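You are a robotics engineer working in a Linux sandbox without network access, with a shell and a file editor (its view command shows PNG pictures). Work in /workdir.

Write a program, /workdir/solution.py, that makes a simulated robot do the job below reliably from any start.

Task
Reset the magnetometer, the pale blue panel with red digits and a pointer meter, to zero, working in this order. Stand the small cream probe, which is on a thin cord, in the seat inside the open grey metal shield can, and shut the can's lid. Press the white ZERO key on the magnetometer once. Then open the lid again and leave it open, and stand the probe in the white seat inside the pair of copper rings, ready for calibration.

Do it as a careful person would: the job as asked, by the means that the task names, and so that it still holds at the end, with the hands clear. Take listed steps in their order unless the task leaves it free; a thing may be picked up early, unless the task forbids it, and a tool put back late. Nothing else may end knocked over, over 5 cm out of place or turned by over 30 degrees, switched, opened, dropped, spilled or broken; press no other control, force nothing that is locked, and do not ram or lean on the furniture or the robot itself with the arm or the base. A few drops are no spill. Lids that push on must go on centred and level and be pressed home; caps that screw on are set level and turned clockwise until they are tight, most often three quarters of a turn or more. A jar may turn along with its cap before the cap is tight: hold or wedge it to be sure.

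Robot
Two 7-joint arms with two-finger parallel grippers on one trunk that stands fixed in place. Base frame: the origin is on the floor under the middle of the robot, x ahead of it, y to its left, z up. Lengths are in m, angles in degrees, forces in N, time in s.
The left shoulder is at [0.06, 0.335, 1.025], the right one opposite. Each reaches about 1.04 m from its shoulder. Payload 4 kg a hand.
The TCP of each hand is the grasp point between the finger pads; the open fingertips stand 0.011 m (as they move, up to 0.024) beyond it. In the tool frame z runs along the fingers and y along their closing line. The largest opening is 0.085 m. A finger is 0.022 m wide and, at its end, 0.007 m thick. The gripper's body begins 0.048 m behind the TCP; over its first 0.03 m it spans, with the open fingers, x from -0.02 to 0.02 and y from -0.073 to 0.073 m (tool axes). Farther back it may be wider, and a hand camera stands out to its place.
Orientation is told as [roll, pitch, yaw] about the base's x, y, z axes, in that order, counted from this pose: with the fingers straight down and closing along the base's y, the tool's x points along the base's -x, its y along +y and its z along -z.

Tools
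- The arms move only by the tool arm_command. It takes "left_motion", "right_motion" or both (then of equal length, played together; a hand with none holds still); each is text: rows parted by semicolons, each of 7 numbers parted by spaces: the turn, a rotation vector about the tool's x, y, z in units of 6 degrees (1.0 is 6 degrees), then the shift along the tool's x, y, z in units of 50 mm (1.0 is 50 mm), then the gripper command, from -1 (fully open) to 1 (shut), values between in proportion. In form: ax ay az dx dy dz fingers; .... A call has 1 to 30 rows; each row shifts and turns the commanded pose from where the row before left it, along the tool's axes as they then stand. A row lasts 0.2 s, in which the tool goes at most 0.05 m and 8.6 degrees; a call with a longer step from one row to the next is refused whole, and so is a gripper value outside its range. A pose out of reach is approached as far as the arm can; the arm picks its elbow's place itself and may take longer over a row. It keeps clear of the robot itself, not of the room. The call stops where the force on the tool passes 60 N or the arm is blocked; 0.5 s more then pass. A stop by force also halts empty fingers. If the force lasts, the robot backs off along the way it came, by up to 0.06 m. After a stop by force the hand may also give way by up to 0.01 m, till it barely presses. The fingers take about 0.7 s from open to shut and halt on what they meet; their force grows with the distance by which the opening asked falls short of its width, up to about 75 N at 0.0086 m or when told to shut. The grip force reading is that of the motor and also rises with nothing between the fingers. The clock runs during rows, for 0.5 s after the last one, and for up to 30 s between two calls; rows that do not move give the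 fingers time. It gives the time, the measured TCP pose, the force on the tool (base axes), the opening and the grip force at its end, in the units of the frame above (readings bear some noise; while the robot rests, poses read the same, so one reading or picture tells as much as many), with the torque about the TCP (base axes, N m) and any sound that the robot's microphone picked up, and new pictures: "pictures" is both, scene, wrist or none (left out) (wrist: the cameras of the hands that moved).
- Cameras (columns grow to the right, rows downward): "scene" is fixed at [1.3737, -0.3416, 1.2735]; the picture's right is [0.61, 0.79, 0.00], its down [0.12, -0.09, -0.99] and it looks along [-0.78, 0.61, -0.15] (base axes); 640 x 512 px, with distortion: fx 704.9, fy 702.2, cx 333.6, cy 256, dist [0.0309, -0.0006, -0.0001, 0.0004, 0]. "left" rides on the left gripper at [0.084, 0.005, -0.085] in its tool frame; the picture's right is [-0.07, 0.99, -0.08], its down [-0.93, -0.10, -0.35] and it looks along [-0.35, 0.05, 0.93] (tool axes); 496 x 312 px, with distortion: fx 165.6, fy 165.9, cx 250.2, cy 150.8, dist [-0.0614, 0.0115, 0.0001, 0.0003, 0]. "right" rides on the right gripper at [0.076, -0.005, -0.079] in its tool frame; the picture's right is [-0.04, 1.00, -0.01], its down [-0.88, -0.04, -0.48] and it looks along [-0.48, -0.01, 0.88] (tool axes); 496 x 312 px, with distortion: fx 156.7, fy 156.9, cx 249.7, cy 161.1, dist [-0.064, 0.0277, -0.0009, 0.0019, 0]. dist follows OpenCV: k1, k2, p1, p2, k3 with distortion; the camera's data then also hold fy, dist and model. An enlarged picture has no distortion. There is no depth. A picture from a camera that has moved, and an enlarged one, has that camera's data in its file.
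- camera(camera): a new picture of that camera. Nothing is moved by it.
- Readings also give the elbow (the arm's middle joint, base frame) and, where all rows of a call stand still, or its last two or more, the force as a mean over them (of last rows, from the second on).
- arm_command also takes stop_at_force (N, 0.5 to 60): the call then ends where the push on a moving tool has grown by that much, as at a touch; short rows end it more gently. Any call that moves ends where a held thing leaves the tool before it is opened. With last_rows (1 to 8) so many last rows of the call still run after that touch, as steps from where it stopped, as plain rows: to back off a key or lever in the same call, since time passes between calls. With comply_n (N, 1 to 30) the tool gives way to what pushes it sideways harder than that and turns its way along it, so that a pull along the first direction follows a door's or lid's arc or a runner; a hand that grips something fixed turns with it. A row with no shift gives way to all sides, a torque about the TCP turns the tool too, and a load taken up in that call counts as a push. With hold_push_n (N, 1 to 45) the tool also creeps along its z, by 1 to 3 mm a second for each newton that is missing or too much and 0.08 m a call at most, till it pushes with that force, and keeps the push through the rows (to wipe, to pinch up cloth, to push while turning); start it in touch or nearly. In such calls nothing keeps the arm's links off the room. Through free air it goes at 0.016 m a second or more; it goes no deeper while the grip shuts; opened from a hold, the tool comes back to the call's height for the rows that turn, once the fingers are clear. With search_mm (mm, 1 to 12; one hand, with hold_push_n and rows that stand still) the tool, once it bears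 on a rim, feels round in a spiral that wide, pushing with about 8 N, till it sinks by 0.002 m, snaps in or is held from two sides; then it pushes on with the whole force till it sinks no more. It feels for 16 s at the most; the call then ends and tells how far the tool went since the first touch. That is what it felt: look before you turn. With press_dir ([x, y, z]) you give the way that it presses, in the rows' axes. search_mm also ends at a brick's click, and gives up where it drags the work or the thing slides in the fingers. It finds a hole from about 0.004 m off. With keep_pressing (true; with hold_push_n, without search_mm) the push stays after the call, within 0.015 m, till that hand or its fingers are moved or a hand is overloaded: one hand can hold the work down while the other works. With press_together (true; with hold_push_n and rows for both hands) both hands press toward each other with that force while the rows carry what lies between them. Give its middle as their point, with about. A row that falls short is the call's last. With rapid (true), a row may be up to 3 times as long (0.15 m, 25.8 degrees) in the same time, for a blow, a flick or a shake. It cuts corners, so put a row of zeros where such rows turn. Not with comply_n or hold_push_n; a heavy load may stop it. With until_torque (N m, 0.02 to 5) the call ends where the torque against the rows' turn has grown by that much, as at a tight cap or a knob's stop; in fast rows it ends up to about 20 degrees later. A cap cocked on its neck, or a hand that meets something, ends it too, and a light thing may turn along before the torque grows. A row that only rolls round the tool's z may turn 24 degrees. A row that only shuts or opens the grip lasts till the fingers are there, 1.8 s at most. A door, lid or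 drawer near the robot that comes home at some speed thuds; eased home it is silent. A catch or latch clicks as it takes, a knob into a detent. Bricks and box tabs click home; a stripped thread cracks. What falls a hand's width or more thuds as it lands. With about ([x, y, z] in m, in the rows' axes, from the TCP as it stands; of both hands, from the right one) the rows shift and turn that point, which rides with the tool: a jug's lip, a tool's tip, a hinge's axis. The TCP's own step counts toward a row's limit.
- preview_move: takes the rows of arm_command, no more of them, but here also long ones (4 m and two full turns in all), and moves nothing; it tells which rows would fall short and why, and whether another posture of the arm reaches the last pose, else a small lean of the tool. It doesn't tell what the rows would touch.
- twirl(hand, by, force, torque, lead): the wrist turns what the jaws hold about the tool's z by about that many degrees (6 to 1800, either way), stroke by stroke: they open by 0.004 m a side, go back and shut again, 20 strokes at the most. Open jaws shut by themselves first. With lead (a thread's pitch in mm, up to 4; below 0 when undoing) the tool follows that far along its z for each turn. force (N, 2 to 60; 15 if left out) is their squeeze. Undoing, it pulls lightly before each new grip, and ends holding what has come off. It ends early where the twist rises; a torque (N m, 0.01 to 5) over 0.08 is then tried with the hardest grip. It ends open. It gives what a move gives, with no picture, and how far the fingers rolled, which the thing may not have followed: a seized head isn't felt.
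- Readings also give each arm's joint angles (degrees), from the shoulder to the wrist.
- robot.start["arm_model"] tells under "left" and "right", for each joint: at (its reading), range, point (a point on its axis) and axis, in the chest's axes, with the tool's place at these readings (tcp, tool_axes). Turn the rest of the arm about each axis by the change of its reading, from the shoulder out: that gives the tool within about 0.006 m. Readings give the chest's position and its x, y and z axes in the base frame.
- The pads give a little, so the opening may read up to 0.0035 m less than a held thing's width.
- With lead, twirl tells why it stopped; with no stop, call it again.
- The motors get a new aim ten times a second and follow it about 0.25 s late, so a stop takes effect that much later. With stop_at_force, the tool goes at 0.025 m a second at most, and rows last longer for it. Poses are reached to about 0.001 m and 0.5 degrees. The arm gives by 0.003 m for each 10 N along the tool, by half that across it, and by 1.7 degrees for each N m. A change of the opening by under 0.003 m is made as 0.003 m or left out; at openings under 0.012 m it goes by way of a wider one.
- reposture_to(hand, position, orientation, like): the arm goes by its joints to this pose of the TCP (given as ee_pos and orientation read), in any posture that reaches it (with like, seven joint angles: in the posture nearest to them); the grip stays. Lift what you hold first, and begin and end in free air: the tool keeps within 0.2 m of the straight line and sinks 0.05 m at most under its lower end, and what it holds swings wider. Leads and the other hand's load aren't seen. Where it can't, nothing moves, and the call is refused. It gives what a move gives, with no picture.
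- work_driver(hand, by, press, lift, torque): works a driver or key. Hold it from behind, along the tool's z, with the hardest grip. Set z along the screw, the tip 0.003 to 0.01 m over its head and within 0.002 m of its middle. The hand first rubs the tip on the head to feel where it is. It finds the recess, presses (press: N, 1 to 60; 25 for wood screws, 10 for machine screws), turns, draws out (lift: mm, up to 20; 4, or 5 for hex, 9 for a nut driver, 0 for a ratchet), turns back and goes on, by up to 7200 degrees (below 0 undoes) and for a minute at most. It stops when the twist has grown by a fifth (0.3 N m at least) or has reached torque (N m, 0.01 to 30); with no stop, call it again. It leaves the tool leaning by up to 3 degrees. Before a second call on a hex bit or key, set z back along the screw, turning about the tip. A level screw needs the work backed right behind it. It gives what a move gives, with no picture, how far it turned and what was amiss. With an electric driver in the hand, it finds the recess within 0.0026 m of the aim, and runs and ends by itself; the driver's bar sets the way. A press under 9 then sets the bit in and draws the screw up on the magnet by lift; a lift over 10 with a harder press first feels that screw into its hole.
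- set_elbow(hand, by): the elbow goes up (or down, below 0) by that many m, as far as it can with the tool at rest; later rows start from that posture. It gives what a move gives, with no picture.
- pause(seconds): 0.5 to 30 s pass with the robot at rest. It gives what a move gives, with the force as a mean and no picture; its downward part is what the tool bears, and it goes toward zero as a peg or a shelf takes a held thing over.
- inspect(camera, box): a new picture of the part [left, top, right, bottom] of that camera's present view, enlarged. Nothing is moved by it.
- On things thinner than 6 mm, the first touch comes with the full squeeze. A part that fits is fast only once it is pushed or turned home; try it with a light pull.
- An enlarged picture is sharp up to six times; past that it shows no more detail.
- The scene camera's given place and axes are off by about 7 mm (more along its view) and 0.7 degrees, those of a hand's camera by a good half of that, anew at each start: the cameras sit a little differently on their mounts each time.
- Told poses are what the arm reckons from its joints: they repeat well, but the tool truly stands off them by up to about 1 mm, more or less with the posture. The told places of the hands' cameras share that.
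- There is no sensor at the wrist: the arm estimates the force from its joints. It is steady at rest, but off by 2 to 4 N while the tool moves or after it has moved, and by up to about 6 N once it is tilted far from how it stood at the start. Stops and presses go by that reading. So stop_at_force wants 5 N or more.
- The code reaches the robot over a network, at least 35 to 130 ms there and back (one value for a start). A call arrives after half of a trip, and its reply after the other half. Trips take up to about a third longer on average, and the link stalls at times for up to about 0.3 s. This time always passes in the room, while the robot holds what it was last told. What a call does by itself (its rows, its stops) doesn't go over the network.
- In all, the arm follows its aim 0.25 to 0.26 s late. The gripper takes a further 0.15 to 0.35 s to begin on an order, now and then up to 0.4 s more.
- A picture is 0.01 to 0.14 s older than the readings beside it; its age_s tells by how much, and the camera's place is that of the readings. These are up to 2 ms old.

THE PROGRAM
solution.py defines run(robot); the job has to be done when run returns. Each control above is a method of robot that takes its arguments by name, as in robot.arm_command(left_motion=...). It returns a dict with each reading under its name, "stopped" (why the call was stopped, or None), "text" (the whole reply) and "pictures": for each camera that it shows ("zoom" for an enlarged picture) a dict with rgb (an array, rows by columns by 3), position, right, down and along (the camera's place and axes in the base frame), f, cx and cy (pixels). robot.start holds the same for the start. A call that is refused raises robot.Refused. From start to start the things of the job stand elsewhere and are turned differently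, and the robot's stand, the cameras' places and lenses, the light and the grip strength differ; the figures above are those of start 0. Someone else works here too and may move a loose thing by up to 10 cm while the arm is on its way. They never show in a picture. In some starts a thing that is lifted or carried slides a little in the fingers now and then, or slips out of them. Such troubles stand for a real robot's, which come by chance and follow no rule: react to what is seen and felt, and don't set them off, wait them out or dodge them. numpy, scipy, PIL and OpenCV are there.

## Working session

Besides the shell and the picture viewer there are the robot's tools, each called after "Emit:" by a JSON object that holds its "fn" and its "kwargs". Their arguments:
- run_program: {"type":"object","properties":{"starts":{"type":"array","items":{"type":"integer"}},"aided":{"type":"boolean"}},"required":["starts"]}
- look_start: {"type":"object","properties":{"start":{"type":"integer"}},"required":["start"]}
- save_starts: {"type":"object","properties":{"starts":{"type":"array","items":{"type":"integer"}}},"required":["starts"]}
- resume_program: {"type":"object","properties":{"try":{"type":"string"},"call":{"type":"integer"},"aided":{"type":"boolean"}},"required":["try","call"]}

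Start 0 reads:
clock: 0.0
left_ee_pos: [0.3681, 0.3995, 1.1896]
left_orientation: [0.0, 0.0, 0.0]
left_force: [0.0, 0.0, 0.0]
left_wrist_torque: [0.0, 0.0, 0.0]
left_width: 0.0851
left_grip_force: 0.0
left_joint angles: [-0.4, 0.5, 12.8, 79.7, -0.1, 99.8, -166.8]
left_elbow: [0.0651, 0.336, 1.4459]
right_ee_pos: [0.4595, 0.0188, 1.1894]
right_orientation: [0.0, 0.0, -0.1]
right_force: [0.0, 0.0, 0.0]
right_wrist_torque: [0.0, 0.0, 0.0]
right_width: 0.0851
right_grip_force: 0.0
right_joint angles: [39.9, 35.7, -3.5, 29.6, 2.3, 114.7, 138.0]
right_elbow: [0.2509, -0.1771, 1.367]
chest position: [0.0001, 0.0, 1.0248]
chest axes: [[1.0, 0.0, 0.0], [0.0, 1.0, 0.0], [0.0, 0.0, 1.0]]
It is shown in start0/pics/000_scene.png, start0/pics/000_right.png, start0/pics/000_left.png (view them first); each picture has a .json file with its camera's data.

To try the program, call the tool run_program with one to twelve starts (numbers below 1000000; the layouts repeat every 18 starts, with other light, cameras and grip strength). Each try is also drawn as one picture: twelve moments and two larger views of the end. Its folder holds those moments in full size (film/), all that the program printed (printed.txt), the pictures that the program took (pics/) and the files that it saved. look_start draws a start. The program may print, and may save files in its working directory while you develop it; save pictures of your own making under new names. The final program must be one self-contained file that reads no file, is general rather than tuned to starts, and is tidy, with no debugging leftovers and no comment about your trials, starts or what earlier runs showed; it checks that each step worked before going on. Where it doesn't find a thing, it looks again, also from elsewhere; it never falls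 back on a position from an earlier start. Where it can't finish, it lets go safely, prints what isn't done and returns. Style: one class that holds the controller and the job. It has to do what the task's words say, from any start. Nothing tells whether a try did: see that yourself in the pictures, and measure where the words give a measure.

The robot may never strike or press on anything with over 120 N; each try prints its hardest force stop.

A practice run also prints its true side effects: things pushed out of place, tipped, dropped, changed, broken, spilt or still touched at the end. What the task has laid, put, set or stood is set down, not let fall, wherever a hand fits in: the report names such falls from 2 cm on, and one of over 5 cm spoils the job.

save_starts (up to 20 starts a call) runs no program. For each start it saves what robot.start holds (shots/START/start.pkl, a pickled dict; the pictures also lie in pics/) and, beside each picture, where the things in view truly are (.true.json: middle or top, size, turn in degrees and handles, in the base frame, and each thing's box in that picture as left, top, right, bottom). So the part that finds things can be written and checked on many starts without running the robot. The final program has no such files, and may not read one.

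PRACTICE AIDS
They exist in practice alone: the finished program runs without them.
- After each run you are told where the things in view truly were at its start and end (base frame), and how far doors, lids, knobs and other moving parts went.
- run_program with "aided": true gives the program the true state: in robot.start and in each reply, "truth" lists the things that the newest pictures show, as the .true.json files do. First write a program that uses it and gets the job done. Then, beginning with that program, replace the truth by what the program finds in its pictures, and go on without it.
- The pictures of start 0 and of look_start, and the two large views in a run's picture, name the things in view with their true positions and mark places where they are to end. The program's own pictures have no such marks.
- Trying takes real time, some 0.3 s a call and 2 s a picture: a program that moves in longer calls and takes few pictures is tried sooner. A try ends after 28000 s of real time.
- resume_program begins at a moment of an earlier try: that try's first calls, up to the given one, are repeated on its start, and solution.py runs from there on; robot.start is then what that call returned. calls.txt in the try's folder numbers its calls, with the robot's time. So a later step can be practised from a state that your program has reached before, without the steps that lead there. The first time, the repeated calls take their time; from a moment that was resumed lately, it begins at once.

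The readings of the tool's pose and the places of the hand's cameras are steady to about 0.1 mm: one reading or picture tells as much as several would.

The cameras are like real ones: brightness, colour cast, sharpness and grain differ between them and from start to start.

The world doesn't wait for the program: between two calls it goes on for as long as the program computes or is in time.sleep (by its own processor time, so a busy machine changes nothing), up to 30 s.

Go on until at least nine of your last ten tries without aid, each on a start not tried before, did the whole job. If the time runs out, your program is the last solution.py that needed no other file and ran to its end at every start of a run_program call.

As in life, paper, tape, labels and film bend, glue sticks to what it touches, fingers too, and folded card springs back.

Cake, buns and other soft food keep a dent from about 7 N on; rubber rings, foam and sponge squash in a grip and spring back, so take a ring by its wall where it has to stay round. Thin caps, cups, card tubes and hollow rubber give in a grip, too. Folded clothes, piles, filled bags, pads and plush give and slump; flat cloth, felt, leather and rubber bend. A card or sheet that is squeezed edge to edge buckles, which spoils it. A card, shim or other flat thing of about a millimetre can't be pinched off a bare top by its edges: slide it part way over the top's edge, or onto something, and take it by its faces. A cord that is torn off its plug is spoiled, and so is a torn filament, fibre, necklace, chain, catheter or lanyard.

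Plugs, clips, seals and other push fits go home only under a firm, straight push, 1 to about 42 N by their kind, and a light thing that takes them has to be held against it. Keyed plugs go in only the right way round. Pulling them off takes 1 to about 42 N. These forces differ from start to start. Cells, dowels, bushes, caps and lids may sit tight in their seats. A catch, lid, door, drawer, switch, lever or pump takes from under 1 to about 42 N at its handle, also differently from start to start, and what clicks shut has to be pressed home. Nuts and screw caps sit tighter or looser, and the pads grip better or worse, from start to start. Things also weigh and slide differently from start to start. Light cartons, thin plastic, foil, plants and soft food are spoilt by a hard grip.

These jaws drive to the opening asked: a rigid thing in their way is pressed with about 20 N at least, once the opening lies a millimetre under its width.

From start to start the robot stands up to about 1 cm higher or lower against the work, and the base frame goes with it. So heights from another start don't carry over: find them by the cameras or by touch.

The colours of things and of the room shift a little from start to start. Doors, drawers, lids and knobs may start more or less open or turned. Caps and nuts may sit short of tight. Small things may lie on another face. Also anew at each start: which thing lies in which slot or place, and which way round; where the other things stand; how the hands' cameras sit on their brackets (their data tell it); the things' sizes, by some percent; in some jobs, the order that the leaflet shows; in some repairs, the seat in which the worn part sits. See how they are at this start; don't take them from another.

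```bash
cd /workdir; ls -laR . | head -50; cat start0/pics/*.json; nproc; free -g; python3 -c "import cv2, scipy, numpy, sys; print(cv2.__version__, scipy.__version__, numpy.__version__, sys.version)"; pip list 2>/dev/null
```

```text
.:
total 16
drwxr-xr-x  4 agent agent 4096 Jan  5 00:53 .
drwxr-xr-x 22 root  root  4096 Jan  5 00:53 ..
drwxr-xr-x  2 agent agent 4096 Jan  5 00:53 pics
drwxr-xr-x  3 agent agent 4096 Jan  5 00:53 start0

./pics:
total 8
drwxr-xr-x 2 agent agent 4096 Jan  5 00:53 .
drwxr-xr-x 4 agent agent 4096 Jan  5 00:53 ..

./start0:
total 12
drwxr-xr-x 3 agent agent 4096 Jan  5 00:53 .
drwxr-xr-x 4 agent agent 4096 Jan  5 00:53 ..
drwxr-xr-x 2 agent agent 4096 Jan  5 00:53 pics

./start0/pics:
total 892
drwxr-xr-x 2 agent agent   4096 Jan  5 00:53 .
drwxr-xr-x 3 agent agent   4096 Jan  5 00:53 ..
-rw-r--r-- 1 agent agent    273 Jan  1  1970 000_left.json
-rw-r--r-- 1 agent agent 211620 Jan  1  1970 000_left.png
-rw-r--r-- 1 agent agent    277 Jan  1  1970 000_right.json
-rw-r--r-- 1 agent agent 220318 Jan  1  1970 000_right.png
-rw-r--r-- 1 agent agent    274 Jan  1  1970 000_scene.json
-rw-r--r-- 1 agent agent 455599 Jan  1  1970 000_scene.png
{"position": [0.2854, 0.4041, 1.2744], "right": [0.0699, 0.994, 0.085], "down": [0.9329, -0.0953, 0.3472], "along": [0.3532, 0.0551, -0.934], "f": 165.6, "cx": 250.2, "cy": 150.8, "fy": 165.9, "dist": [-0.0614, 0.0115, 0.0001, 0.0003, 0], "model": "radial", "age_s": 0.037}{"position": [0.3846, 0.0139, 1.2684], "right": [0.0409, 0.9991, 0.0155], "down": [0.8776, -0.0433, 0.4774], "along": [0.4775, -0.0059, -0.8786], "f": 156.7, "cx": 249.7, "cy": 161.1, "fy": 156.9, "dist": [-0.064, 0.0277, -0.0009, 0.0019, 0], "model": "radial", "age_s": 0.034}{"position": [1.3737, -0.3416, 1.2735], "right": [0.6127, 0.7903, 0.0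], "down": [0.12, -0.093, -0.9884], "along": [-0.7811, 0.6056, -0.1518], "f": 704.9, "cx": 333.6, "cy": 256.0, "fy": 702.2, "dist": [0.0309, -0.0006, -0.0001, 0.0004, 0], "model": "radial", "age_s": 0.073}2
               total        used        free      shared  buff/cache   available
Mem:               3           0           3           0           0           3
Swap:              0           0           0
4.12.0 1.16.1 2.3.5 3.13.15 (main, Aug  5 2026, 12:25:43) [GCC 15.3.0]
```

View /workdir/start0/pics/000_scene.png

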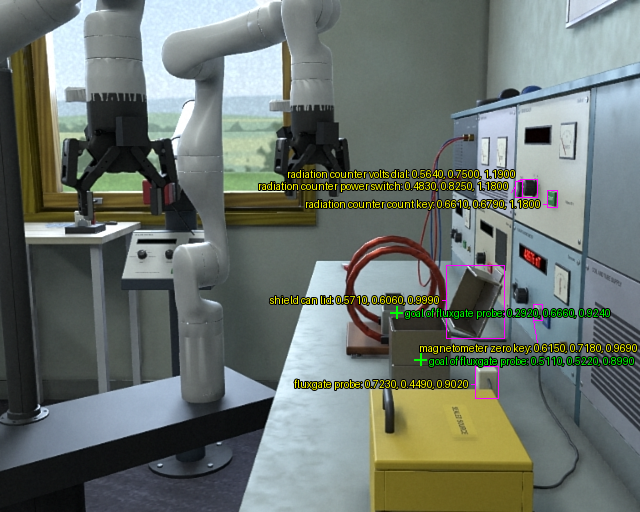

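View /workdir/start0/pics/000_right.png

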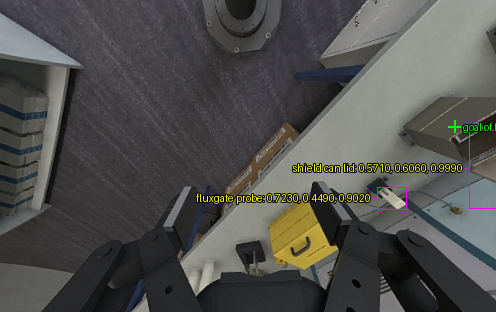

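View /workdir/start0/pics/000_left.png

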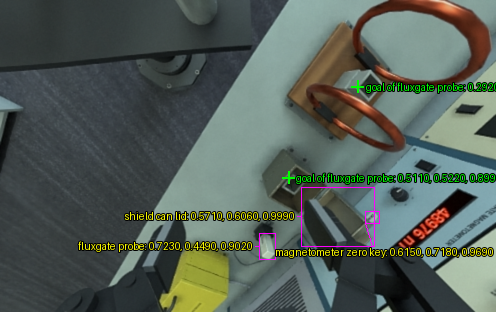

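Emit:
{"fn": "save_starts", "kwargs": {"starts": [0,1,2,3,4,5,6,7,8,9,10,11,12,13,14,15,16,17]}}

```text
shots/0: start.pkl, pics/000_scene.true.json, pics/000_right.true.json, pics/000_left.true.json
shots/1: start.pkl, pics/000_scene.true.json, pics/000_right.true.json, pics/000_left.true.json
shots/2: start.pkl, pics/000_scene.true.json, pics/000_right.true.json, pics/000_left.true.json
shots/3: start.pkl, pics/000_scene.true.json, pics/000_right.true.json, pics/000_left.true.json
shots/4: start.pkl, pics/000_scene.true.json, pics/000_right.true.json, pics/000_left.true.json
shots/5: start.pkl, pics/000_scene.true.json, pics/000_right.true.json, pics/000_left.true.json
shots/6: start.pkl, pics/000_scene.true.json, pics/000_right.true.json, pics/000_left.true.json
shots/7: start.pkl, pics/000_scene.true.json, pics/000_right.true.json, pics/000_left.true.json
shots/8: start.pkl, pics/000_scene.true.json, pics/000_right.true.json, pics/000_left.true.json
shots/9: start.pkl, pics/000_scene.true.json, pics/000_right.true.json, pics/000_left.true.json
shots/10: start.pkl, pics/000_scene.true.json, pics/000_right.true.json, pics/000_left.true.json
shots/11: start.pkl, pics/000_scene.true.json, pics/000_right.true.json, pics/000_left.true.json
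shots/12: start.pkl, pics/000_scene.true.json, pics/000_right.true.json, pics/000_left.true.json
shots/13: start.pkl, pics/000_scene.true.json, pics/000_right.true.json, pics/000_left.true.json
shots/14: start.pkl, pics/000_scene.true.json, pics/000_right.true.json, pics/000_left.true.json
shots/15: start.pkl, pics/000_scene.true.json, pics/000_right.true.json, pics/000_left.true.json
shots/16: start.pkl, pics/000_scene.true.json, pics/000_right.true.json, pics/000_left.true.json
shots/17: start.pkl, pics/000_scene.true.json, pics/000_right.true.json, pics/000_left.true.json
```

```bash
cd /workdir; ls shots/0 shots/0/pics; for c in scene left right; do cat shots/0/pics/000_$c.true.json; echo; done; python3 -c "
import pickle
d=pickle.load(open('shots/0/start.pkl','rb'))
for k,v in d.items():
    if k!='pictures': print(k, v)
print({k:(v if k!='rgb' else v.shape) for k,v in d['pictures']['left'].items()})
"
```

```text
shots/0:
pics
start.pkl

shots/0/pics:
000_left.json
000_left.png
000_left.true.json
000_right.json
000_right.png
000_right.true.json
000_scene.json
000_scene.png
000_scene.true.json
{"time_s": 0.0, "things": [{"name": "fluxgate probe", "centre": [0.723, 0.449, 0.902], "size": [0.028, 0.028, 0.09], "yaw": -40.0, "tilt": 0, "foot_top_z": [0.857, 0.947], "box": [475, 366, 498, 398]}, {"name": "shield can seat", "top": [0.511, 0.522, 0.899], "size": [0.033, 0.033], "yaw": -40.0}, {"name": "shield can lid", "centre": [0.571, 0.606, 0.999], "handles": [[0.598, 0.627, 1.047]], "moves": "turns", "axis": [-0.77, 0.64, 0.0], "pivot": [0.544, 0.562, 0.961], "now": 111.7, "shut_open": [0.0, 115.0], "box": [446, 265, 504, 338]}, {"name": "magnetometer zero key", "centre": [0.615, 0.718, 0.969], "handles": [[0.614, 0.716, 0.969]], "moves": "slides", "axis": [0.64, 0.77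, 0.0], "now": -0.0, "shut_open": [0.0, 0.002], "box": [533, 304, 542, 320]}, {"name": "calibration coil seat", "top": [0.292, 0.666, 0.924], "size": [0.033, 0.033], "yaw": -40.0}, {"name": "radiation counter volts dial", "centre": [0.564, 0.75, 1.19], "handles": [[0.562, 0.748, 1.19]], "moves": "turns", "axis": [0.64, 0.77, 0.0], "pivot": [0.571, 0.758, 1.19], "now": -75.0, "shut_open": [-75.0, 75.0], "box": [522, 179, 537, 197]}, {"name": "radiation counter count key", "centre": [0.661, 0.679, 1.18], "handles": [[0.66, 0.678, 1.18]], "moves": "slides", "axis": [0.64, 0.77, 0.0], "now": -0.0, "shut_open": [0.0, 0.002], "box": [547, 190, 557, 207]}, {"name": "radiation counter power switch", "centre": [0.483, 0.825, 1.18], "handles": [[0.481, 0.822, 1.17]], "moves": "turns", "axis": [0.77, -0.64, 0.0], "pivot": [0.484, 0.826, 1.18], "now": -7.0, "shut_open": [-7.0, 7.0], "box": [515, 181, 522, 197]}]}
{"time_s": 0.0, "things": [{"name": "fluxgate probe", "centre": [0.723, 0.449, 0.902], "size": [0.028, 0.028, 0.09], "yaw": -40.0, "tilt": 0, "foot_top_z": [0.857, 0.947], "box": [259, 233, 275, 259]}, {"name": "shield can seat", "top": [0.511, 0.522, 0.899], "size": [0.033, 0.033], "yaw": -40.0}, {"name": "shield can lid", "centre": [0.571, 0.606, 0.999], "handles": [[0.598, 0.627, 1.047]], "moves": "turns", "axis": [-0.77, 0.64, 0.0], "pivot": [0.544, 0.562, 0.961], "now": 111.7, "shut_open": [0.0, 115.0], "box": [301, 187, 374, 246]}, {"name": "magnetometer zero key", "centre": [0.615, 0.718, 0.969], "handles": [[0.614, 0.716, 0.969]], "moves": "slides", "axis": [0.64, 0.77, 0.0], "now": -0.0, "shut_open": [0.0, 0.002], "box": [365, 211, 379, 223]}, {"name": "calibration coil seat", "top": [0.292, 0.666, 0.924], "size": [0.033, 0.033], "yaw": -40.0}, {"name": "radiation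 counter volts dial", "centre": [0.564, 0.75, 1.19], "handles": [[0.562, 0.748, 1.19]], "moves": "turns", "axis": [0.64, 0.77, 0.0], "pivot": [0.571, 0.758, 1.19], "now": -75.0, "shut_open": [-75.0, 75.0]}, {"name": "radiation counter count key", "centre": [0.661, 0.679, 1.18], "handles": [[0.66, 0.678, 1.18]], "moves": "slides", "axis": [0.64, 0.77, 0.0], "now": -0.0, "shut_open": [0.0, 0.002]}, {"name": "radiation counter power switch", "centre": [0.483, 0.825, 1.18], "handles": [[0.481, 0.822, 1.17]], "moves": "turns", "axis": [0.77, -0.64, 0.0], "pivot": [0.484, 0.826, 1.18], "now": -7.0, "shut_open": [-7.0, 7.0]}]}
{"time_s": 0.0, "things": [{"name": "fluxgate probe", "centre": [0.723, 0.449, 0.902], "size": [0.028, 0.028, 0.09], "yaw": -40.0, "tilt": 0, "foot_top_z": [0.857, 0.947], "box": [377, 187, 406, 209]}, {"name": "shield can seat", "top": [0.511, 0.522, 0.899], "size": [0.033, 0.033], "yaw": -40.0}, {"name": "shield can lid", "centre": [0.571, 0.606, 0.999], "handles": [[0.598, 0.627, 1.047]], "moves": "turns", "axis": [-0.77, 0.64, 0.0], "pivot": [0.544, 0.562, 0.961], "now": 111.7, "shut_open": [0.0, 115.0], "box": [469, 130, 573, 208]}, {"name": "magnetometer zero key", "centre": [0.615, 0.718, 0.969], "handles": [[0.614, 0.716, 0.969]], "moves": "slides", "axis": [0.64, 0.77, 0.0], "now": -0.0, "shut_open": [0.0, 0.002]}, {"name": "calibration coil seat", "top": [0.292, 0.666, 0.924], "size": [0.033, 0.033], "yaw": -40.0}, {"name": "radiation counter volts dial", "centre": [0.564, 0.75, 1.19], "handles": [[0.562, 0.748, 1.19]], "moves": "turns", "axis": [0.64, 0.77, 0.0], "pivot": [0.571, 0.758, 1.19], "now": -75.0, "shut_open": [-75.0, 75.0]}, {"name": "radiation counter count key", "centre": [0.661, 0.679, 1.18], "handles": [[0.66, 0.678, 1.18]], "moves":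 "slides", "axis": [0.64, 0.77, 0.0], "now": -0.0, "shut_open": [0.0, 0.002]}, {"name": "radiation counter power switch", "centre": [0.483, 0.825, 1.18], "handles": [[0.481, 0.822, 1.17]], "moves": "turns", "axis": [0.77, -0.64, 0.0], "pivot": [0.484, 0.826, 1.18], "now": -7.0, "shut_open": [-7.0, 7.0]}]}
stopped None
text clock: 0.0
left_ee_pos: [0.3681, 0.3995, 1.1896]
left_orientation: [0.0, 0.0, 0.0]
left_force: [0.0, 0.0, 0.0]
left_wrist_torque: [0.0, 0.0, 0.0]
left_width: 0.0851
left_grip_force: 0.0
left_joint angles: [-0.4, 0.5, 12.8, 79.7, -0.1, 99.8, -166.8]
left_elbow: [0.0651, 0.336, 1.4459]
right_ee_pos: [0.4595, 0.0188, 1.1894]
right_orientation: [0.0, 0.0, -0.1]
right_force: [0.0, 0.0, 0.0]
right_wrist_torque: [0.0, 0.0, 0.0]
right_width: 0.0851
right_grip_force: 0.0
right_joint angles: [39.9, 35.7, -3.5, 29.6, 2.3, 114.7, 138.0]
right_elbow: [0.2509, -0.1771, 1.367]
chest position: [0.0001, 0.0, 1.0248]
chest axes: [[1.0, 0.0, 0.0], [0.0, 1.0, 0.0], [0.0, 0.0, 1.0]]
clock 0.0
left_ee_pos [0.3681, 0.3995, 1.1896]
left_orientation [0.0, 0.0, 0.0]
left_force [0.0, 0.0, 0.0]
left_wrist_torque [0.0, 0.0, 0.0]
left_width 0.0851
left_grip_force 0.0
left_joint angles [-0.4, 0.5, 12.8, 79.7, -0.1, 99.8, -166.8]
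left_elbow [0.0651, 0.336, 1.4459]
right_ee_pos [0.4595, 0.0188, 1.1894]
right_orientation [0.0, 0.0, -0.1]
right_force [0.0, 0.0, 0.0]
right_wrist_torque [0.0, 0.0, 0.0]
right_width 0.0851
right_grip_force 0.0
right_joint angles [39.9, 35.7, -3.5, 29.6, 2.3, 114.7, 138.0]
right_elbow [0.2509, -0.1771, 1.367]
chest position [0.0001, 0.0, 1.0248]
chest axes [[1.0, 0.0, 0.0], [0.0, 1.0, 0.0], [0.0, 0.0, 1.0]]
arm_model {'left': {'at': [-0.37, 0.52, 12.82, 79.69, -0.13, 99.82, -166.81], 'range': [[-175.0, 175.0], [-126.0, 126.0], [-175.0, 175.0], [2.0, 145.0], [-175.0, 175.0], [-117.0, 117.0], [-175.0, 175.0]], 'point': [[0.06, 0.33, -0.1284], [0.06, 0.3354, 0.0], [0.0618, 0.3418, 0.2104], [0.0652, 0.3356, 0.4207], [0.2666, 0.3762, 0.4562], [0.3683, 0.3998, 0.4743], [0.3683, 0.3996, 0.3068]], 'axis': [[0.0, 0.0, -1.0], [-0.0065, 1.0, 0.0], [0.009, 0.0001, 1.0], [-0.2283, 0.9736, 0.002], [0.9595, 0.2246, 0.1703], [-0.2279, 0.9737, -0.0003], [-0.0002, -0.0003, -1.0]], 'slides': [False, False, False, False, False, False, False], 'tcp': [0.3683, 0.3995, 0.1648], 'tool_axes': [[-1.0, 0.0004, 0.0002], [0.0004, 1.0, -0.0003], [-0.0002, -0.0003, -1.0]]}, 'right': {'at': [39.95, 35.67, -3.52, 29.59, 2.26, 114.71, 138.01], 'range': [[-175.0, 175.0], [-126.0, 126.0], [-175.0, 175.0], [2.0, 145.0], [-175.0, 175.0], [-117.0, 117.0], [-175.0, 175.0]], 'point': [[0.06, -0.33, -0.1284], [0.0635, -0.3341, 0.0], [0.1616, -0.2602, 0.1709], [0.2513, -0.1768, 0.342], [0.3879, -0.0458, 0.4296], [0.4594, 0.0185, 0.474], [0.4595, 0.0187, 0.3066]], 'axis': [[0.0, 0.0, 1.0], [-0.6421, 0.7666, 0.0], [-0.447, -0.3744, -0.8124], [-0.6791, 0.7332, 0.0358], [-0.6762, -0.6059, -0.4191], [-0.6673, 0.7448, 0.0001], [-0.0008, -0.0008, 1.0]], 'slides': [False, False, False, False, False, False, False], 'tcp':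 [0.4596, 0.0188, 0.1645], 'tool_axes': [[-1.0, 0.0023, -0.0008], [0.0023, 1.0, 0.0008], [0.0008, 0.0008, -1.0]]}}
{'position': array([0.2854, 0.4041, 1.2744]), 'right': array([0.0699, 0.994 , 0.085 ]), 'down': array([ 0.9329, -0.0953,  0.3472]), 'along': array([ 0.3532,  0.0551, -0.934 ]), 'f': 165.6, 'cx': 250.2, 'cy': 150.8, 'fy': 165.9, 'dist': array([-0.0614,  0.0115,  0.0001,  0.0003,  0.    ]), 'model': 'radial', 'age_s': 0.037, 'rgb': (312, 496, 3)}
```

```bash
cd /workdir; mkdir -p dev; cat > dev/summ.py <<'E'
import json,pickle,sys,numpy as np
np.set_printoptions(precision=3,suppress=True,linewidth=200)
for s in range(18):
    T={}
    for c in ['scene','left','right']:
        for t in json.load(open(f'shots/{s}/pics/000_{c}.true.json'))['things']:
            T.setdefault(t['name'],t)
    d=pickle.load(open(f'shots/{s}/start.pkl','rb'))
    print('---',s,'L',d['left_ee_pos'],d['left_orientation'],'R',d['right_ee_pos'],d['right_orientation'],'cam',d['pictures']['scene']['position'],d['pictures']['scene']['along'])
    cs=T['shield can seat']; a=np.radians(cs['yaw']); R=np.array([[np.cos(a),np.sin(a),0],[-np.sin(a),np.cos(a),0],[0,0,1]]); o=np.array(cs['top'])
    L=lambda p:R@(np.array(p)-o)
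    print(' can',o,cs['yaw'],cs['size'])
    p=T['fluxgate probe'];print(' probe',L(p['centre']),p['size'],p['yaw'],p['tilt'])
    p=T['shield can lid'];print(' lid',L(p['pivot']),L(p['handles'][0]),L(p['centre']),p['now'],p['shut_open'],R@p['axis'])
    p=T['magnetometer zero key'];print(' key',L(p['handles'][0]),R@p['axis'])
    p=T['calibration coil seat'];print(' coil',L(p['top']),p['yaw'],p['size'])
    print([k for k in T][5:])
E
python3 dev/summ.py
python3 -c "
from PIL import Image
import pickle
for k in range(2):
    im=Image.new('RGB',(640*3,512*3))
    for i in range(9):
        d=pickle.load(open(f'shots/{k*9+i}/start.pkl','rb'))
        im.paste(Image.fromarray(d['pictures']['scene']['rgb']),(640*(i%3),512*(i//3)))
    im.save(f'dev/scenes{k}.png')
"
```

```text
--- 0 L [0.3681, 0.3995, 1.1896] [0.0, 0.0, 0.0] R [0.4595, 0.0188, 1.1894] [0.0, 0.0, -0.1] cam [ 1.374 -0.342  1.274] [-0.781  0.606 -0.152]
 can [0.511 0.522 0.899] -40.0 [0.033, 0.033]
 probe [0.209 0.08  0.003] [0.028, 0.028, 0.09] -40.0 0
 lid [-0.     0.052  0.062] [-0.001  0.136  0.148] [-0.008  0.103  0.1  ] 111.7 [0.0, 115.0] [-1.001 -0.005  0.   ]
 key [-0.046  0.215  0.07 ] [-0.005  1.001  0.   ]
 coil [-0.26  -0.03   0.025] -40.0 [0.033, 0.033]
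['radiation counter volts dial', 'radiation counter count key', 'radiation counter power switch']
--- 1 L [0.312, 0.4449, 1.1844] [0.0, -0.1, 0.0] R [0.4591, 0.0206, 1.1842] [0.0, 0.0, -0.1] cam [ 1.04  -0.166  1.328] [-0.716  0.621 -0.319]
 can [0.52  0.515 0.894] -42.0 [0.033, 0.033]
 probe [0.21  0.079 0.003] [0.028, 0.028, 0.09] -42.0 0
 lid [-0.     0.051  0.062] [0.    0.127 0.156] [-0.008  0.1    0.105] 106.0 [0.0, 115.0] [-0.998  0.003  0.   ]
 key [-0.044  0.215  0.07 ] [0.003 0.998 0.   ]
 coil [-0.26  -0.03   0.025] -42.0 [0.033, 0.033]
['radiation counter volts dial', 'radiation counter power switch', 'radiation counter count key']
--- 2 L [0.365, 0.4024, 1.1907] [0.0, 0.0, 0.0] R [0.4586, 0.0347, 1.1905] [0.0, -0.1, 0.0] cam [ 1.031 -0.198  1.333] [-0.666  0.655 -0.355]
 can [0.581 0.416 0.9  ] -50.0 [0.033, 0.033]
 probe [0.21  0.079 0.003] [0.028, 0.028, 0.09] -50.0 0
 lid [0.    0.052 0.062] [0.    0.134 0.15 ] [-0.007  0.102  0.101] 110.3 [0.0, 115.0] [-1.001  0.005  0.   ]
 key [-0.044  0.215  0.07 ] [0.005 1.001 0.   ]
 coil [-0.259 -0.029  0.025] -50.0 [0.033, 0.033]
['radiation counter volts dial', 'radiation counter power switch', 'radiation counter count key', 'magnetometer coil dial']
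--- 3 L [0.3686, 0.075, 1.2218] [-0.1, 0.0, 0.3] R [0.3102, -0.2138, 1.2148] [0.1, -0.1, 0.0] cam [ 0.523 -0.853  1.259] [ 0.059  0.964 -0.261]Traceback (most recent call last):
  File "/workdir/dev/summ.py", line 10, in <module>
    cs=T['shield can seat']; a=np.radians(cs['yaw']); R=np.array([[np.cos(a),np.sin(a),0],[-np.sin(a),np.cos(a),0],[0,0,1]]); o=np.array(cs['top'])
       ~^^^^^^^^^^^^^^^^^^^
KeyError: 'shield can seat'
```

View /workdir/dev/scenes0.png

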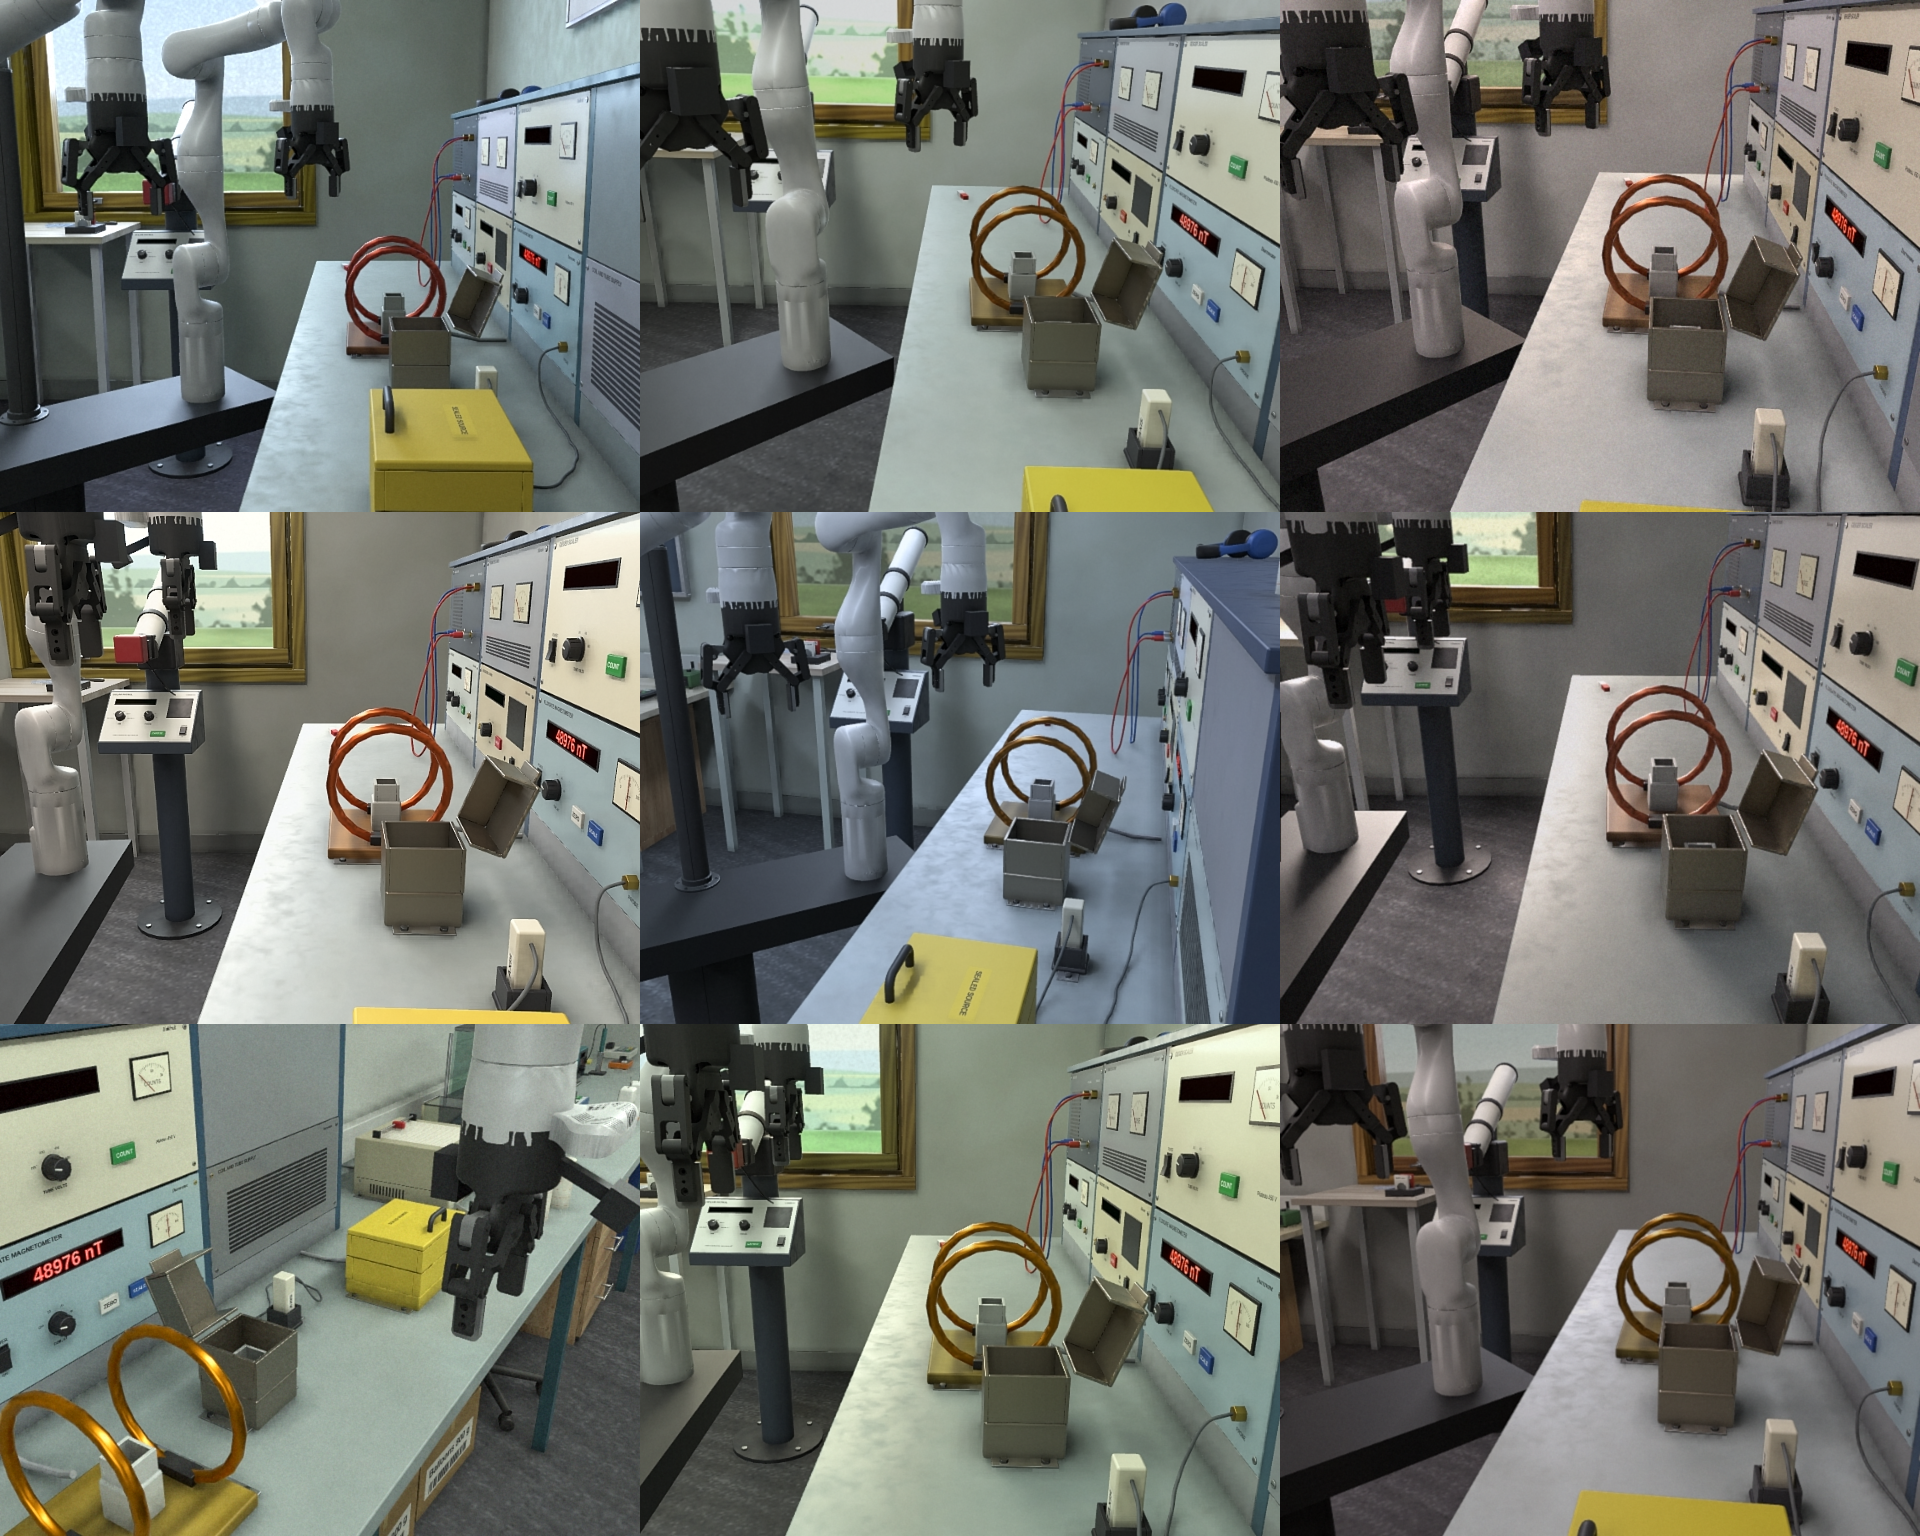

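View /workdir/dev/scenes1.png

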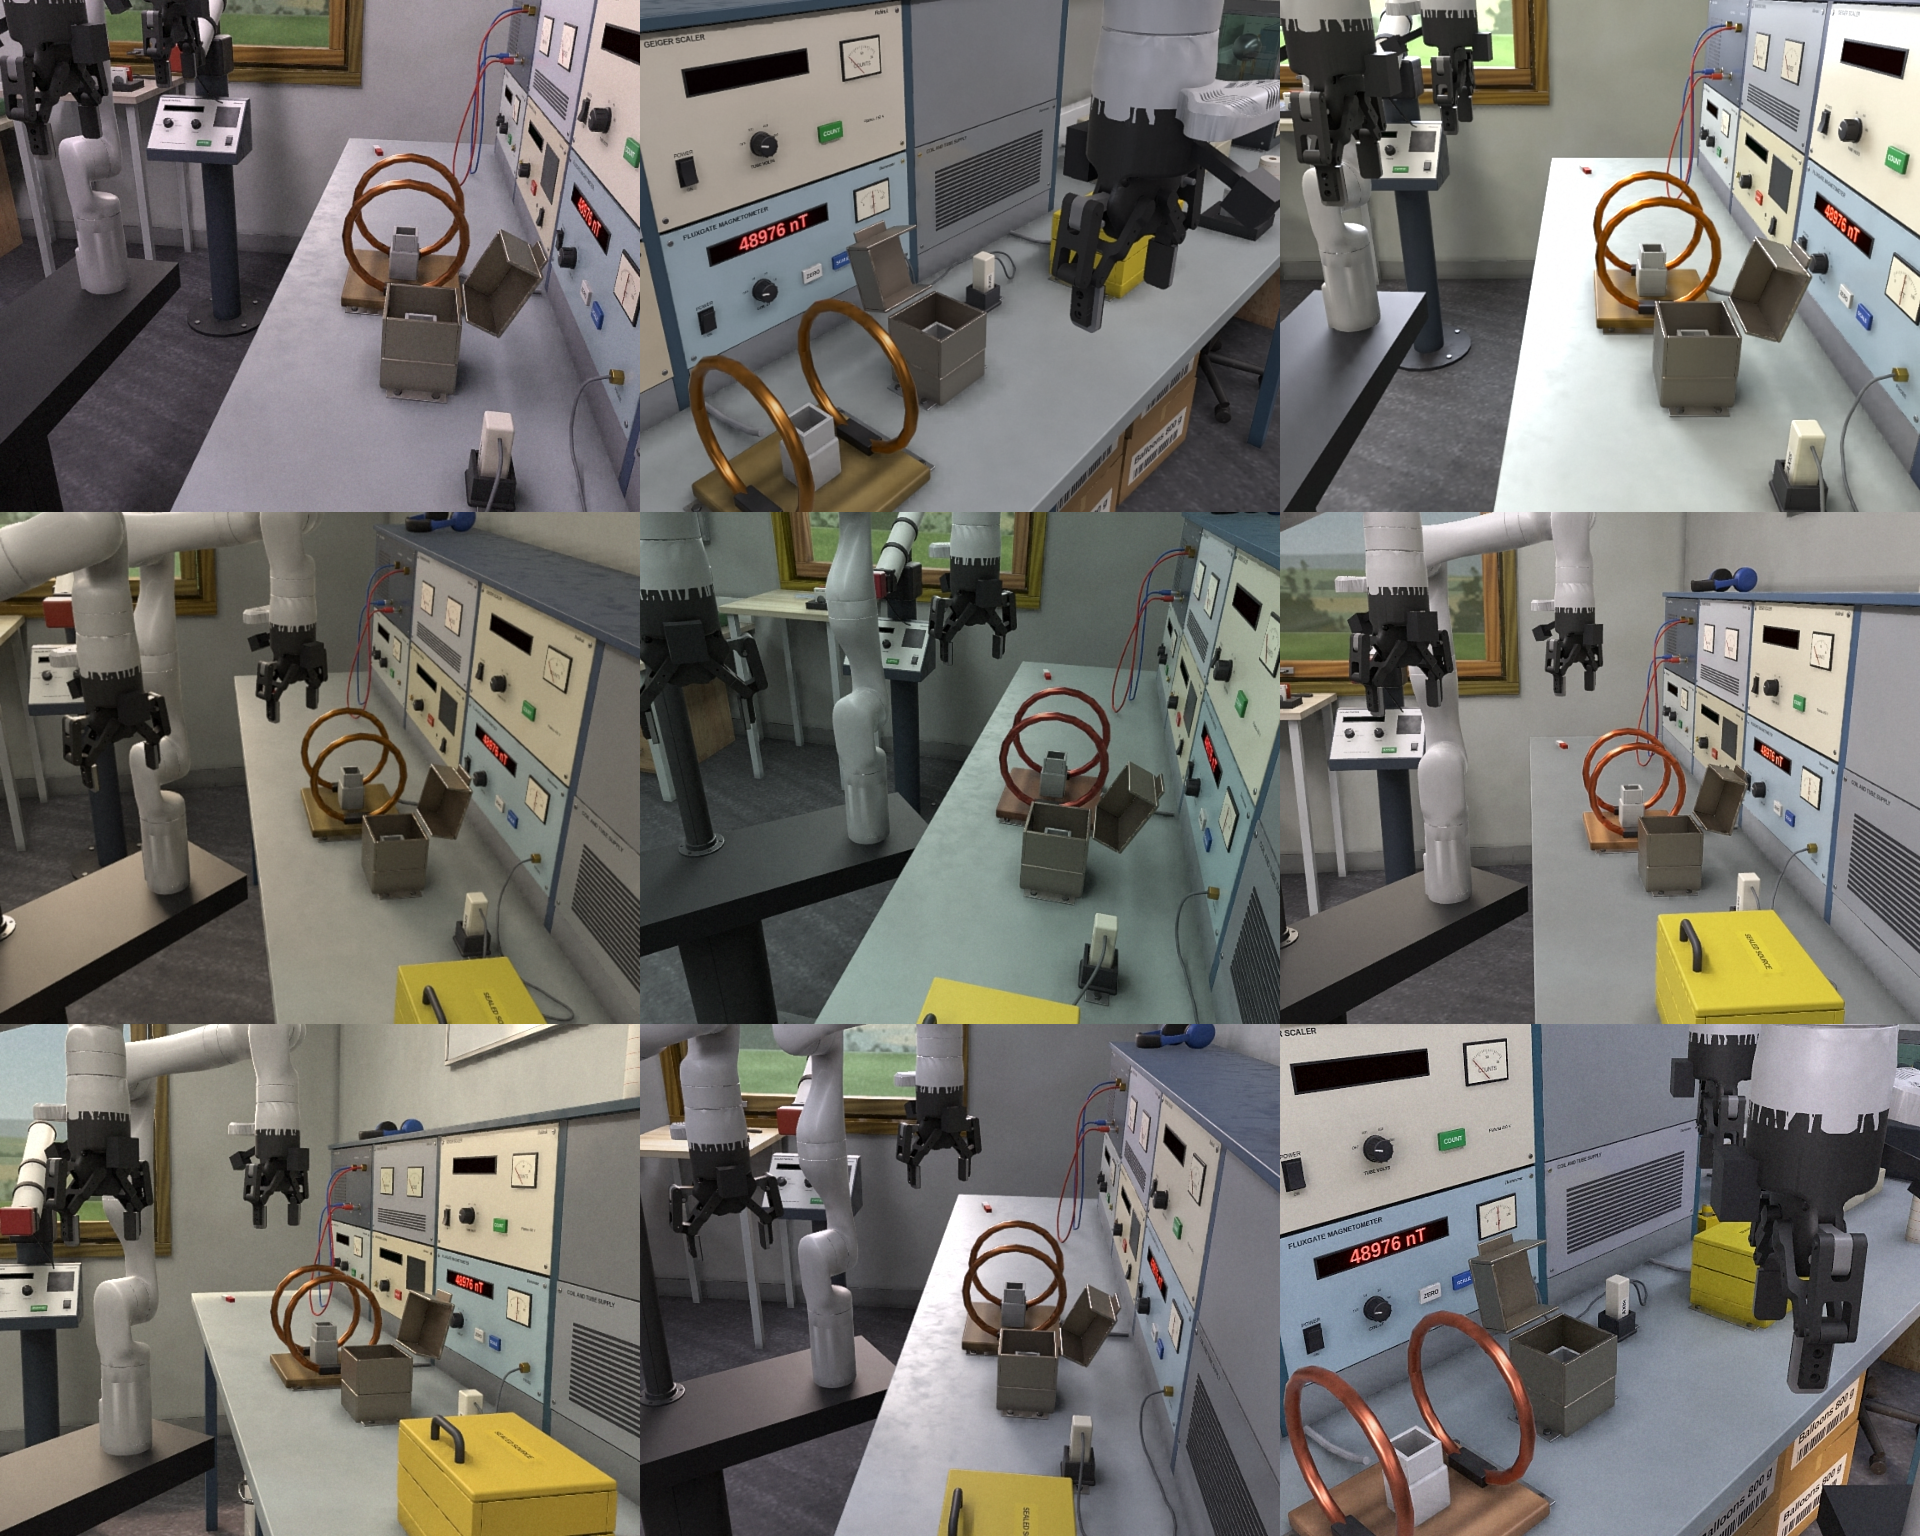

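```bash
cd /workdir; cat > dev/summ.py <<'E'
import json,pickle,sys,numpy as np,os
np.set_printoptions(precision=3,suppress=True,linewidth=200)
for s in sorted(map(int,os.listdir('shots'))):
    T={}
    for c in ['scene','left','right']:
        for t in json.load(open(f'shots/{s}/pics/000_{c}.true.json'))['things']:
            T.setdefault(t['name'],t)
    d=pickle.load(open(f'shots/{s}/start.pkl','rb'))
    print('---',s,'L',d['left_ee_pos'],'R',d['right_ee_pos'],'cam',d['pictures']['scene']['position'])
    cs=T['shield can lid']; yaw=T['fluxgate probe']['yaw']; a=np.radians(yaw); R=np.array([[np.cos(a),np.sin(a),0],[-np.sin(a),np.cos(a),0],[0,0,1]]); o=np.array(cs['pivot'])-R.T@[0,0.052,0.062]
    L=lambda p:R@(np.array(p)-o)
    g=lambda n,k: L(np.ravel(T[n][k])) if n in T else None
    print(' o',o,yaw,'can',g('shield can seat','top'),'probe',g('fluxgate probe','centre'),T['fluxgate probe']['size'],'key',g('magnetometer zero key','handles'),'coil',g('calibration coil seat','top'),'lid',cs['now'], 'shoulders',L([.06,.335,1.025]),L([.06,-.335,1.025]))
E
python3 dev/summ.py
python3 -c "
from PIL import Image
import pickle
for k in range(2):
    im=Image.new('RGB',(496*4,312*5))
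    for i in range(9):
        d=pickle.load(open(f'shots/{k*9+i}/start.pkl','rb'))
        im.paste(Image.fromarray(d['pictures']['left']['rgb']),(992*(i%2),312*(i//2)))
        im.paste(Image.fromarray(d['pictures']['right']['rgb']),(992*(i%2)+496,312*(i//2)))
    im.save(f'dev/hands{k}.png')
"
```

```text
--- 0 L [0.3681, 0.3995, 1.1896] R [0.4595, 0.0188, 1.1894] cam [ 1.374 -0.342  1.274]
 o [0.511 0.522 0.899] -40.0 can [0. 0. 0.] probe [0.21  0.08  0.003] [0.028, 0.028, 0.09] key [-0.045  0.215  0.07 ] coil [-0.26  -0.03   0.025] lid 111.7 shoulders [-0.225 -0.433  0.126] [ 0.206 -0.946  0.126]
--- 1 L [0.312, 0.4449, 1.1844] R [0.4591, 0.0206, 1.1842] cam [ 1.04  -0.166  1.328]
 o [0.519 0.514 0.894] -42.0 can [0.    0.001 0.   ] probe [0.21  0.08  0.003] [0.028, 0.028, 0.09] key [-0.044  0.216  0.07 ] coil [-0.26  -0.029  0.025] lid 106.0 shoulders [-0.221 -0.441  0.131] [ 0.227 -0.938  0.131]
--- 2 L [0.365, 0.4024, 1.1907] R [0.4586, 0.0347, 1.1905] cam [ 1.031 -0.198  1.333]
 o [0.581 0.416 0.9  ] -50.0 can [-0.  0.  0.] probe [0.21  0.08  0.003] [0.028, 0.028, 0.09] key [-0.045  0.215  0.07 ] coil [-0.26  -0.029  0.025] lid 110.3 shoulders [-0.273 -0.451  0.125] [ 0.24  -0.882  0.125]
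--- 3 L [0.3686, 0.075, 1.2218] R [0.3102, -0.2138, 1.2148] cam [ 0.523 -0.853  1.259]
 o [ 0.692 -0.108  0.903] -96.0 can None probe [0.21  0.081 0.003] [0.028, 0.028, 0.09] key [-0.045  0.215  0.07 ] coil [-0.26  -0.031  0.025] lid 111.3 shoulders [-0.374 -0.675  0.122] [ 0.292 -0.605  0.122]
--- 4 L [0.3486, 0.4171, 1.1989] R [0.3685, 0.0743, 1.1989] cam [ 1.381 -0.133  1.434]
 o [0.489 0.483 0.908] -42.0 can [ 0. -0.  0.] probe [0.21  0.08  0.003] [0.028, 0.028, 0.09] key [-0.045  0.215  0.07 ] coil [-0.26  -0.03   0.025] lid 108.9 shoulders [-0.22  -0.397  0.117] [ 0.229 -0.895  0.117]
--- 5 L [0.3524, 0.1318, 1.1865] R [0.3475, -0.144, 1.1873] cam [ 0.59  -0.737  1.352]
 o [ 0.727 -0.02   0.896] -91.0 can None probe [0.21  0.081 0.003] [0.028, 0.028, 0.09] key [-0.046  0.214  0.07 ] coil [-0.26  -0.033  0.025] lid 106.2 shoulders [-0.343 -0.673  0.129] [ 0.327 -0.661  0.129]
--- 6 L [0.3461, 0.1478, 1.1909] R [0.322, -0.5622, 1.1911] cam [0.181 0.655 1.457]
 o [0.724 0.006 0.9  ] -87.0 can None probe [0.211 0.08  0.003] [0.028, 0.028, 0.09] key [-0.045  0.215  0.07 ] coil [-0.26  -0.031  0.025] lid 115.0 shoulders [-0.363 -0.646  0.125] [ 0.306 -0.681  0.125]
--- 7 L [0.3656, 0.0892, 1.1879] R [0.3679, -0.2753, 1.1879] cam [ 0.568 -0.867  1.27 ]
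 o [ 0.683 -0.125  0.898] -94.0 can None probe [0.21  0.082 0.003] [0.028, 0.028, 0.09] key [-0.045  0.214  0.07 ] coil [-0.259 -0.032  0.025] lid 111.0 shoulders [-0.416 -0.654  0.127] [ 0.253 -0.607  0.127]
--- 8 L [0.3109, 0.4457, 1.1928] R [0.3722, 0.0562, 1.194] cam [ 1.048 -0.16   1.259]
 o [0.563 0.434 0.903] -49.0 can [0. 0. 0.] probe [0.21  0.08  0.003] [0.028, 0.028, 0.09] key [-0.045  0.215  0.07 ] coil [-0.26  -0.029  0.025] lid 102.3 shoulders [-0.255 -0.444  0.122] [ 0.25  -0.884  0.122]
--- 9 L [0.3484, 0.1427, 1.2253] R [0.3467, -0.1467, 1.199] cam [ 0.758 -0.747  1.368]
 o [ 0.744 -0.024  0.909] -87.0 can None probe [0.211 0.078 0.003] [0.028, 0.028, 0.09] key [-0.044  0.215  0.07 ] coil [-0.261 -0.028  0.025] lid 115.0 shoulders [-0.394 -0.664  0.116] [ 0.275 -0.699  0.116]
--- 10 L [0.3214, 0.1946, 1.2158] R [0.3329, -0.5483, 1.1906] cam [0.071 0.607 1.486]
 o [0.708 0.04  0.9  ] -83.0 can None probe [0.21  0.08  0.003] [0.028, 0.028, 0.09] key [-0.046  0.215  0.07 ] coil [-0.261 -0.029  0.025] lid 107.8 shoulders [-0.372 -0.608  0.125] [ 0.293 -0.689  0.125]
--- 11 L [0.3554, 0.1239, 1.1966] R [0.3265, -0.1871, 1.1963] cam [ 0.585 -0.759  1.364]
 o [ 0.698 -0.035  0.906] -87.0 can None probe [0.21  0.081 0.003] [0.028, 0.028, 0.09] key [-0.046  0.215  0.07 ] coil [-0.259 -0.032  0.025] lid 106.8 shoulders [-0.403 -0.618  0.119] [ 0.266 -0.653  0.119]
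--- 12 L [0.3656, 0.4024, 1.1942] R [0.37, 0.0682, 1.1941] cam [ 1.113 -0.376  1.586]
 o [0.497 0.534 0.903] -39.0 can [-0.  0.  0.] probe [0.21  0.079 0.003] [0.028, 0.028, 0.09] key [-0.045  0.215  0.07 ] coil [-0.261 -0.028  0.025] lid 102.7 shoulders [-0.215 -0.43   0.122] [ 0.207 -0.95   0.122]
--- 13 L [0.3261, 0.4349, 1.1998] R [0.4595, 0.013, 1.1997] cam [ 1.115 -0.023  1.441]
 o [0.507 0.496 0.909] -43.0 can [-0. -0.  0.] probe [0.209 0.081 0.003] [0.028, 0.028, 0.09] key [-0.047  0.215  0.07 ] coil [-0.26  -0.032  0.025] lid 115.0 shoulders [-0.217 -0.422  0.116] [ 0.24  -0.912  0.116]
--- 14 L [0.3179, 0.4401, 1.1994] R [0.3758, 0.0015, 1.2309] cam [ 1.109 -0.579  1.38 ]
 o [0.533 0.441 0.909] -48.0 can [-0. -0.  0.] probe [0.21  0.079 0.003] [0.028, 0.028, 0.09] key [-0.045  0.215  0.07 ] coil [-0.26  -0.03   0.025] lid 105.3 shoulders [-0.238 -0.423  0.116] [ 0.26  -0.871  0.116]
--- 15 L [0.3741, 0.3939, 1.191] R [0.3749, 0.0344, 1.1911] cam [ 1.091 -0.545  1.269]
 o [0.502 0.512 0.9  ] -42.0 can [ 0. -0.  0.] probe [0.21  0.079 0.003] [0.028, 0.028, 0.09] key [-0.044  0.216  0.07 ] coil [-0.26  -0.029  0.025] lid 104.1 shoulders [-0.21  -0.428  0.125] [ 0.238 -0.926  0.125]
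--- 16 L [0.3337, 0.4292, 1.2276] R [0.3693, 0.0716, 1.185] cam [ 1.309 -0.161  1.52 ]
 o [0.467 0.527 0.894] -38.0 can [ 0. -0.  0.] probe [0.211 0.08  0.003] [0.028, 0.028, 0.09] key [-0.044  0.216  0.07 ] coil [-0.26  -0.029  0.025] lid 115.0 shoulders [-0.202 -0.402  0.131] [ 0.21  -0.93   0.131]
--- 17 L [0.3699, -0.0708, 1.1966] R [0.3483, -0.4594, 1.1961] cam [0.503 0.333 1.421]
 o [ 0.522 -0.489  0.906] -132.0 can [ 0. -0.  0.] probe [0.211 0.079 0.003] [0.028, 0.028, 0.09] key [-0.045  0.215  0.07 ] coil [-0.26  -0.03   0.025] lid 103.2 shoulders [-0.303 -0.895  0.119] [ 0.195 -0.447  0.119]
```

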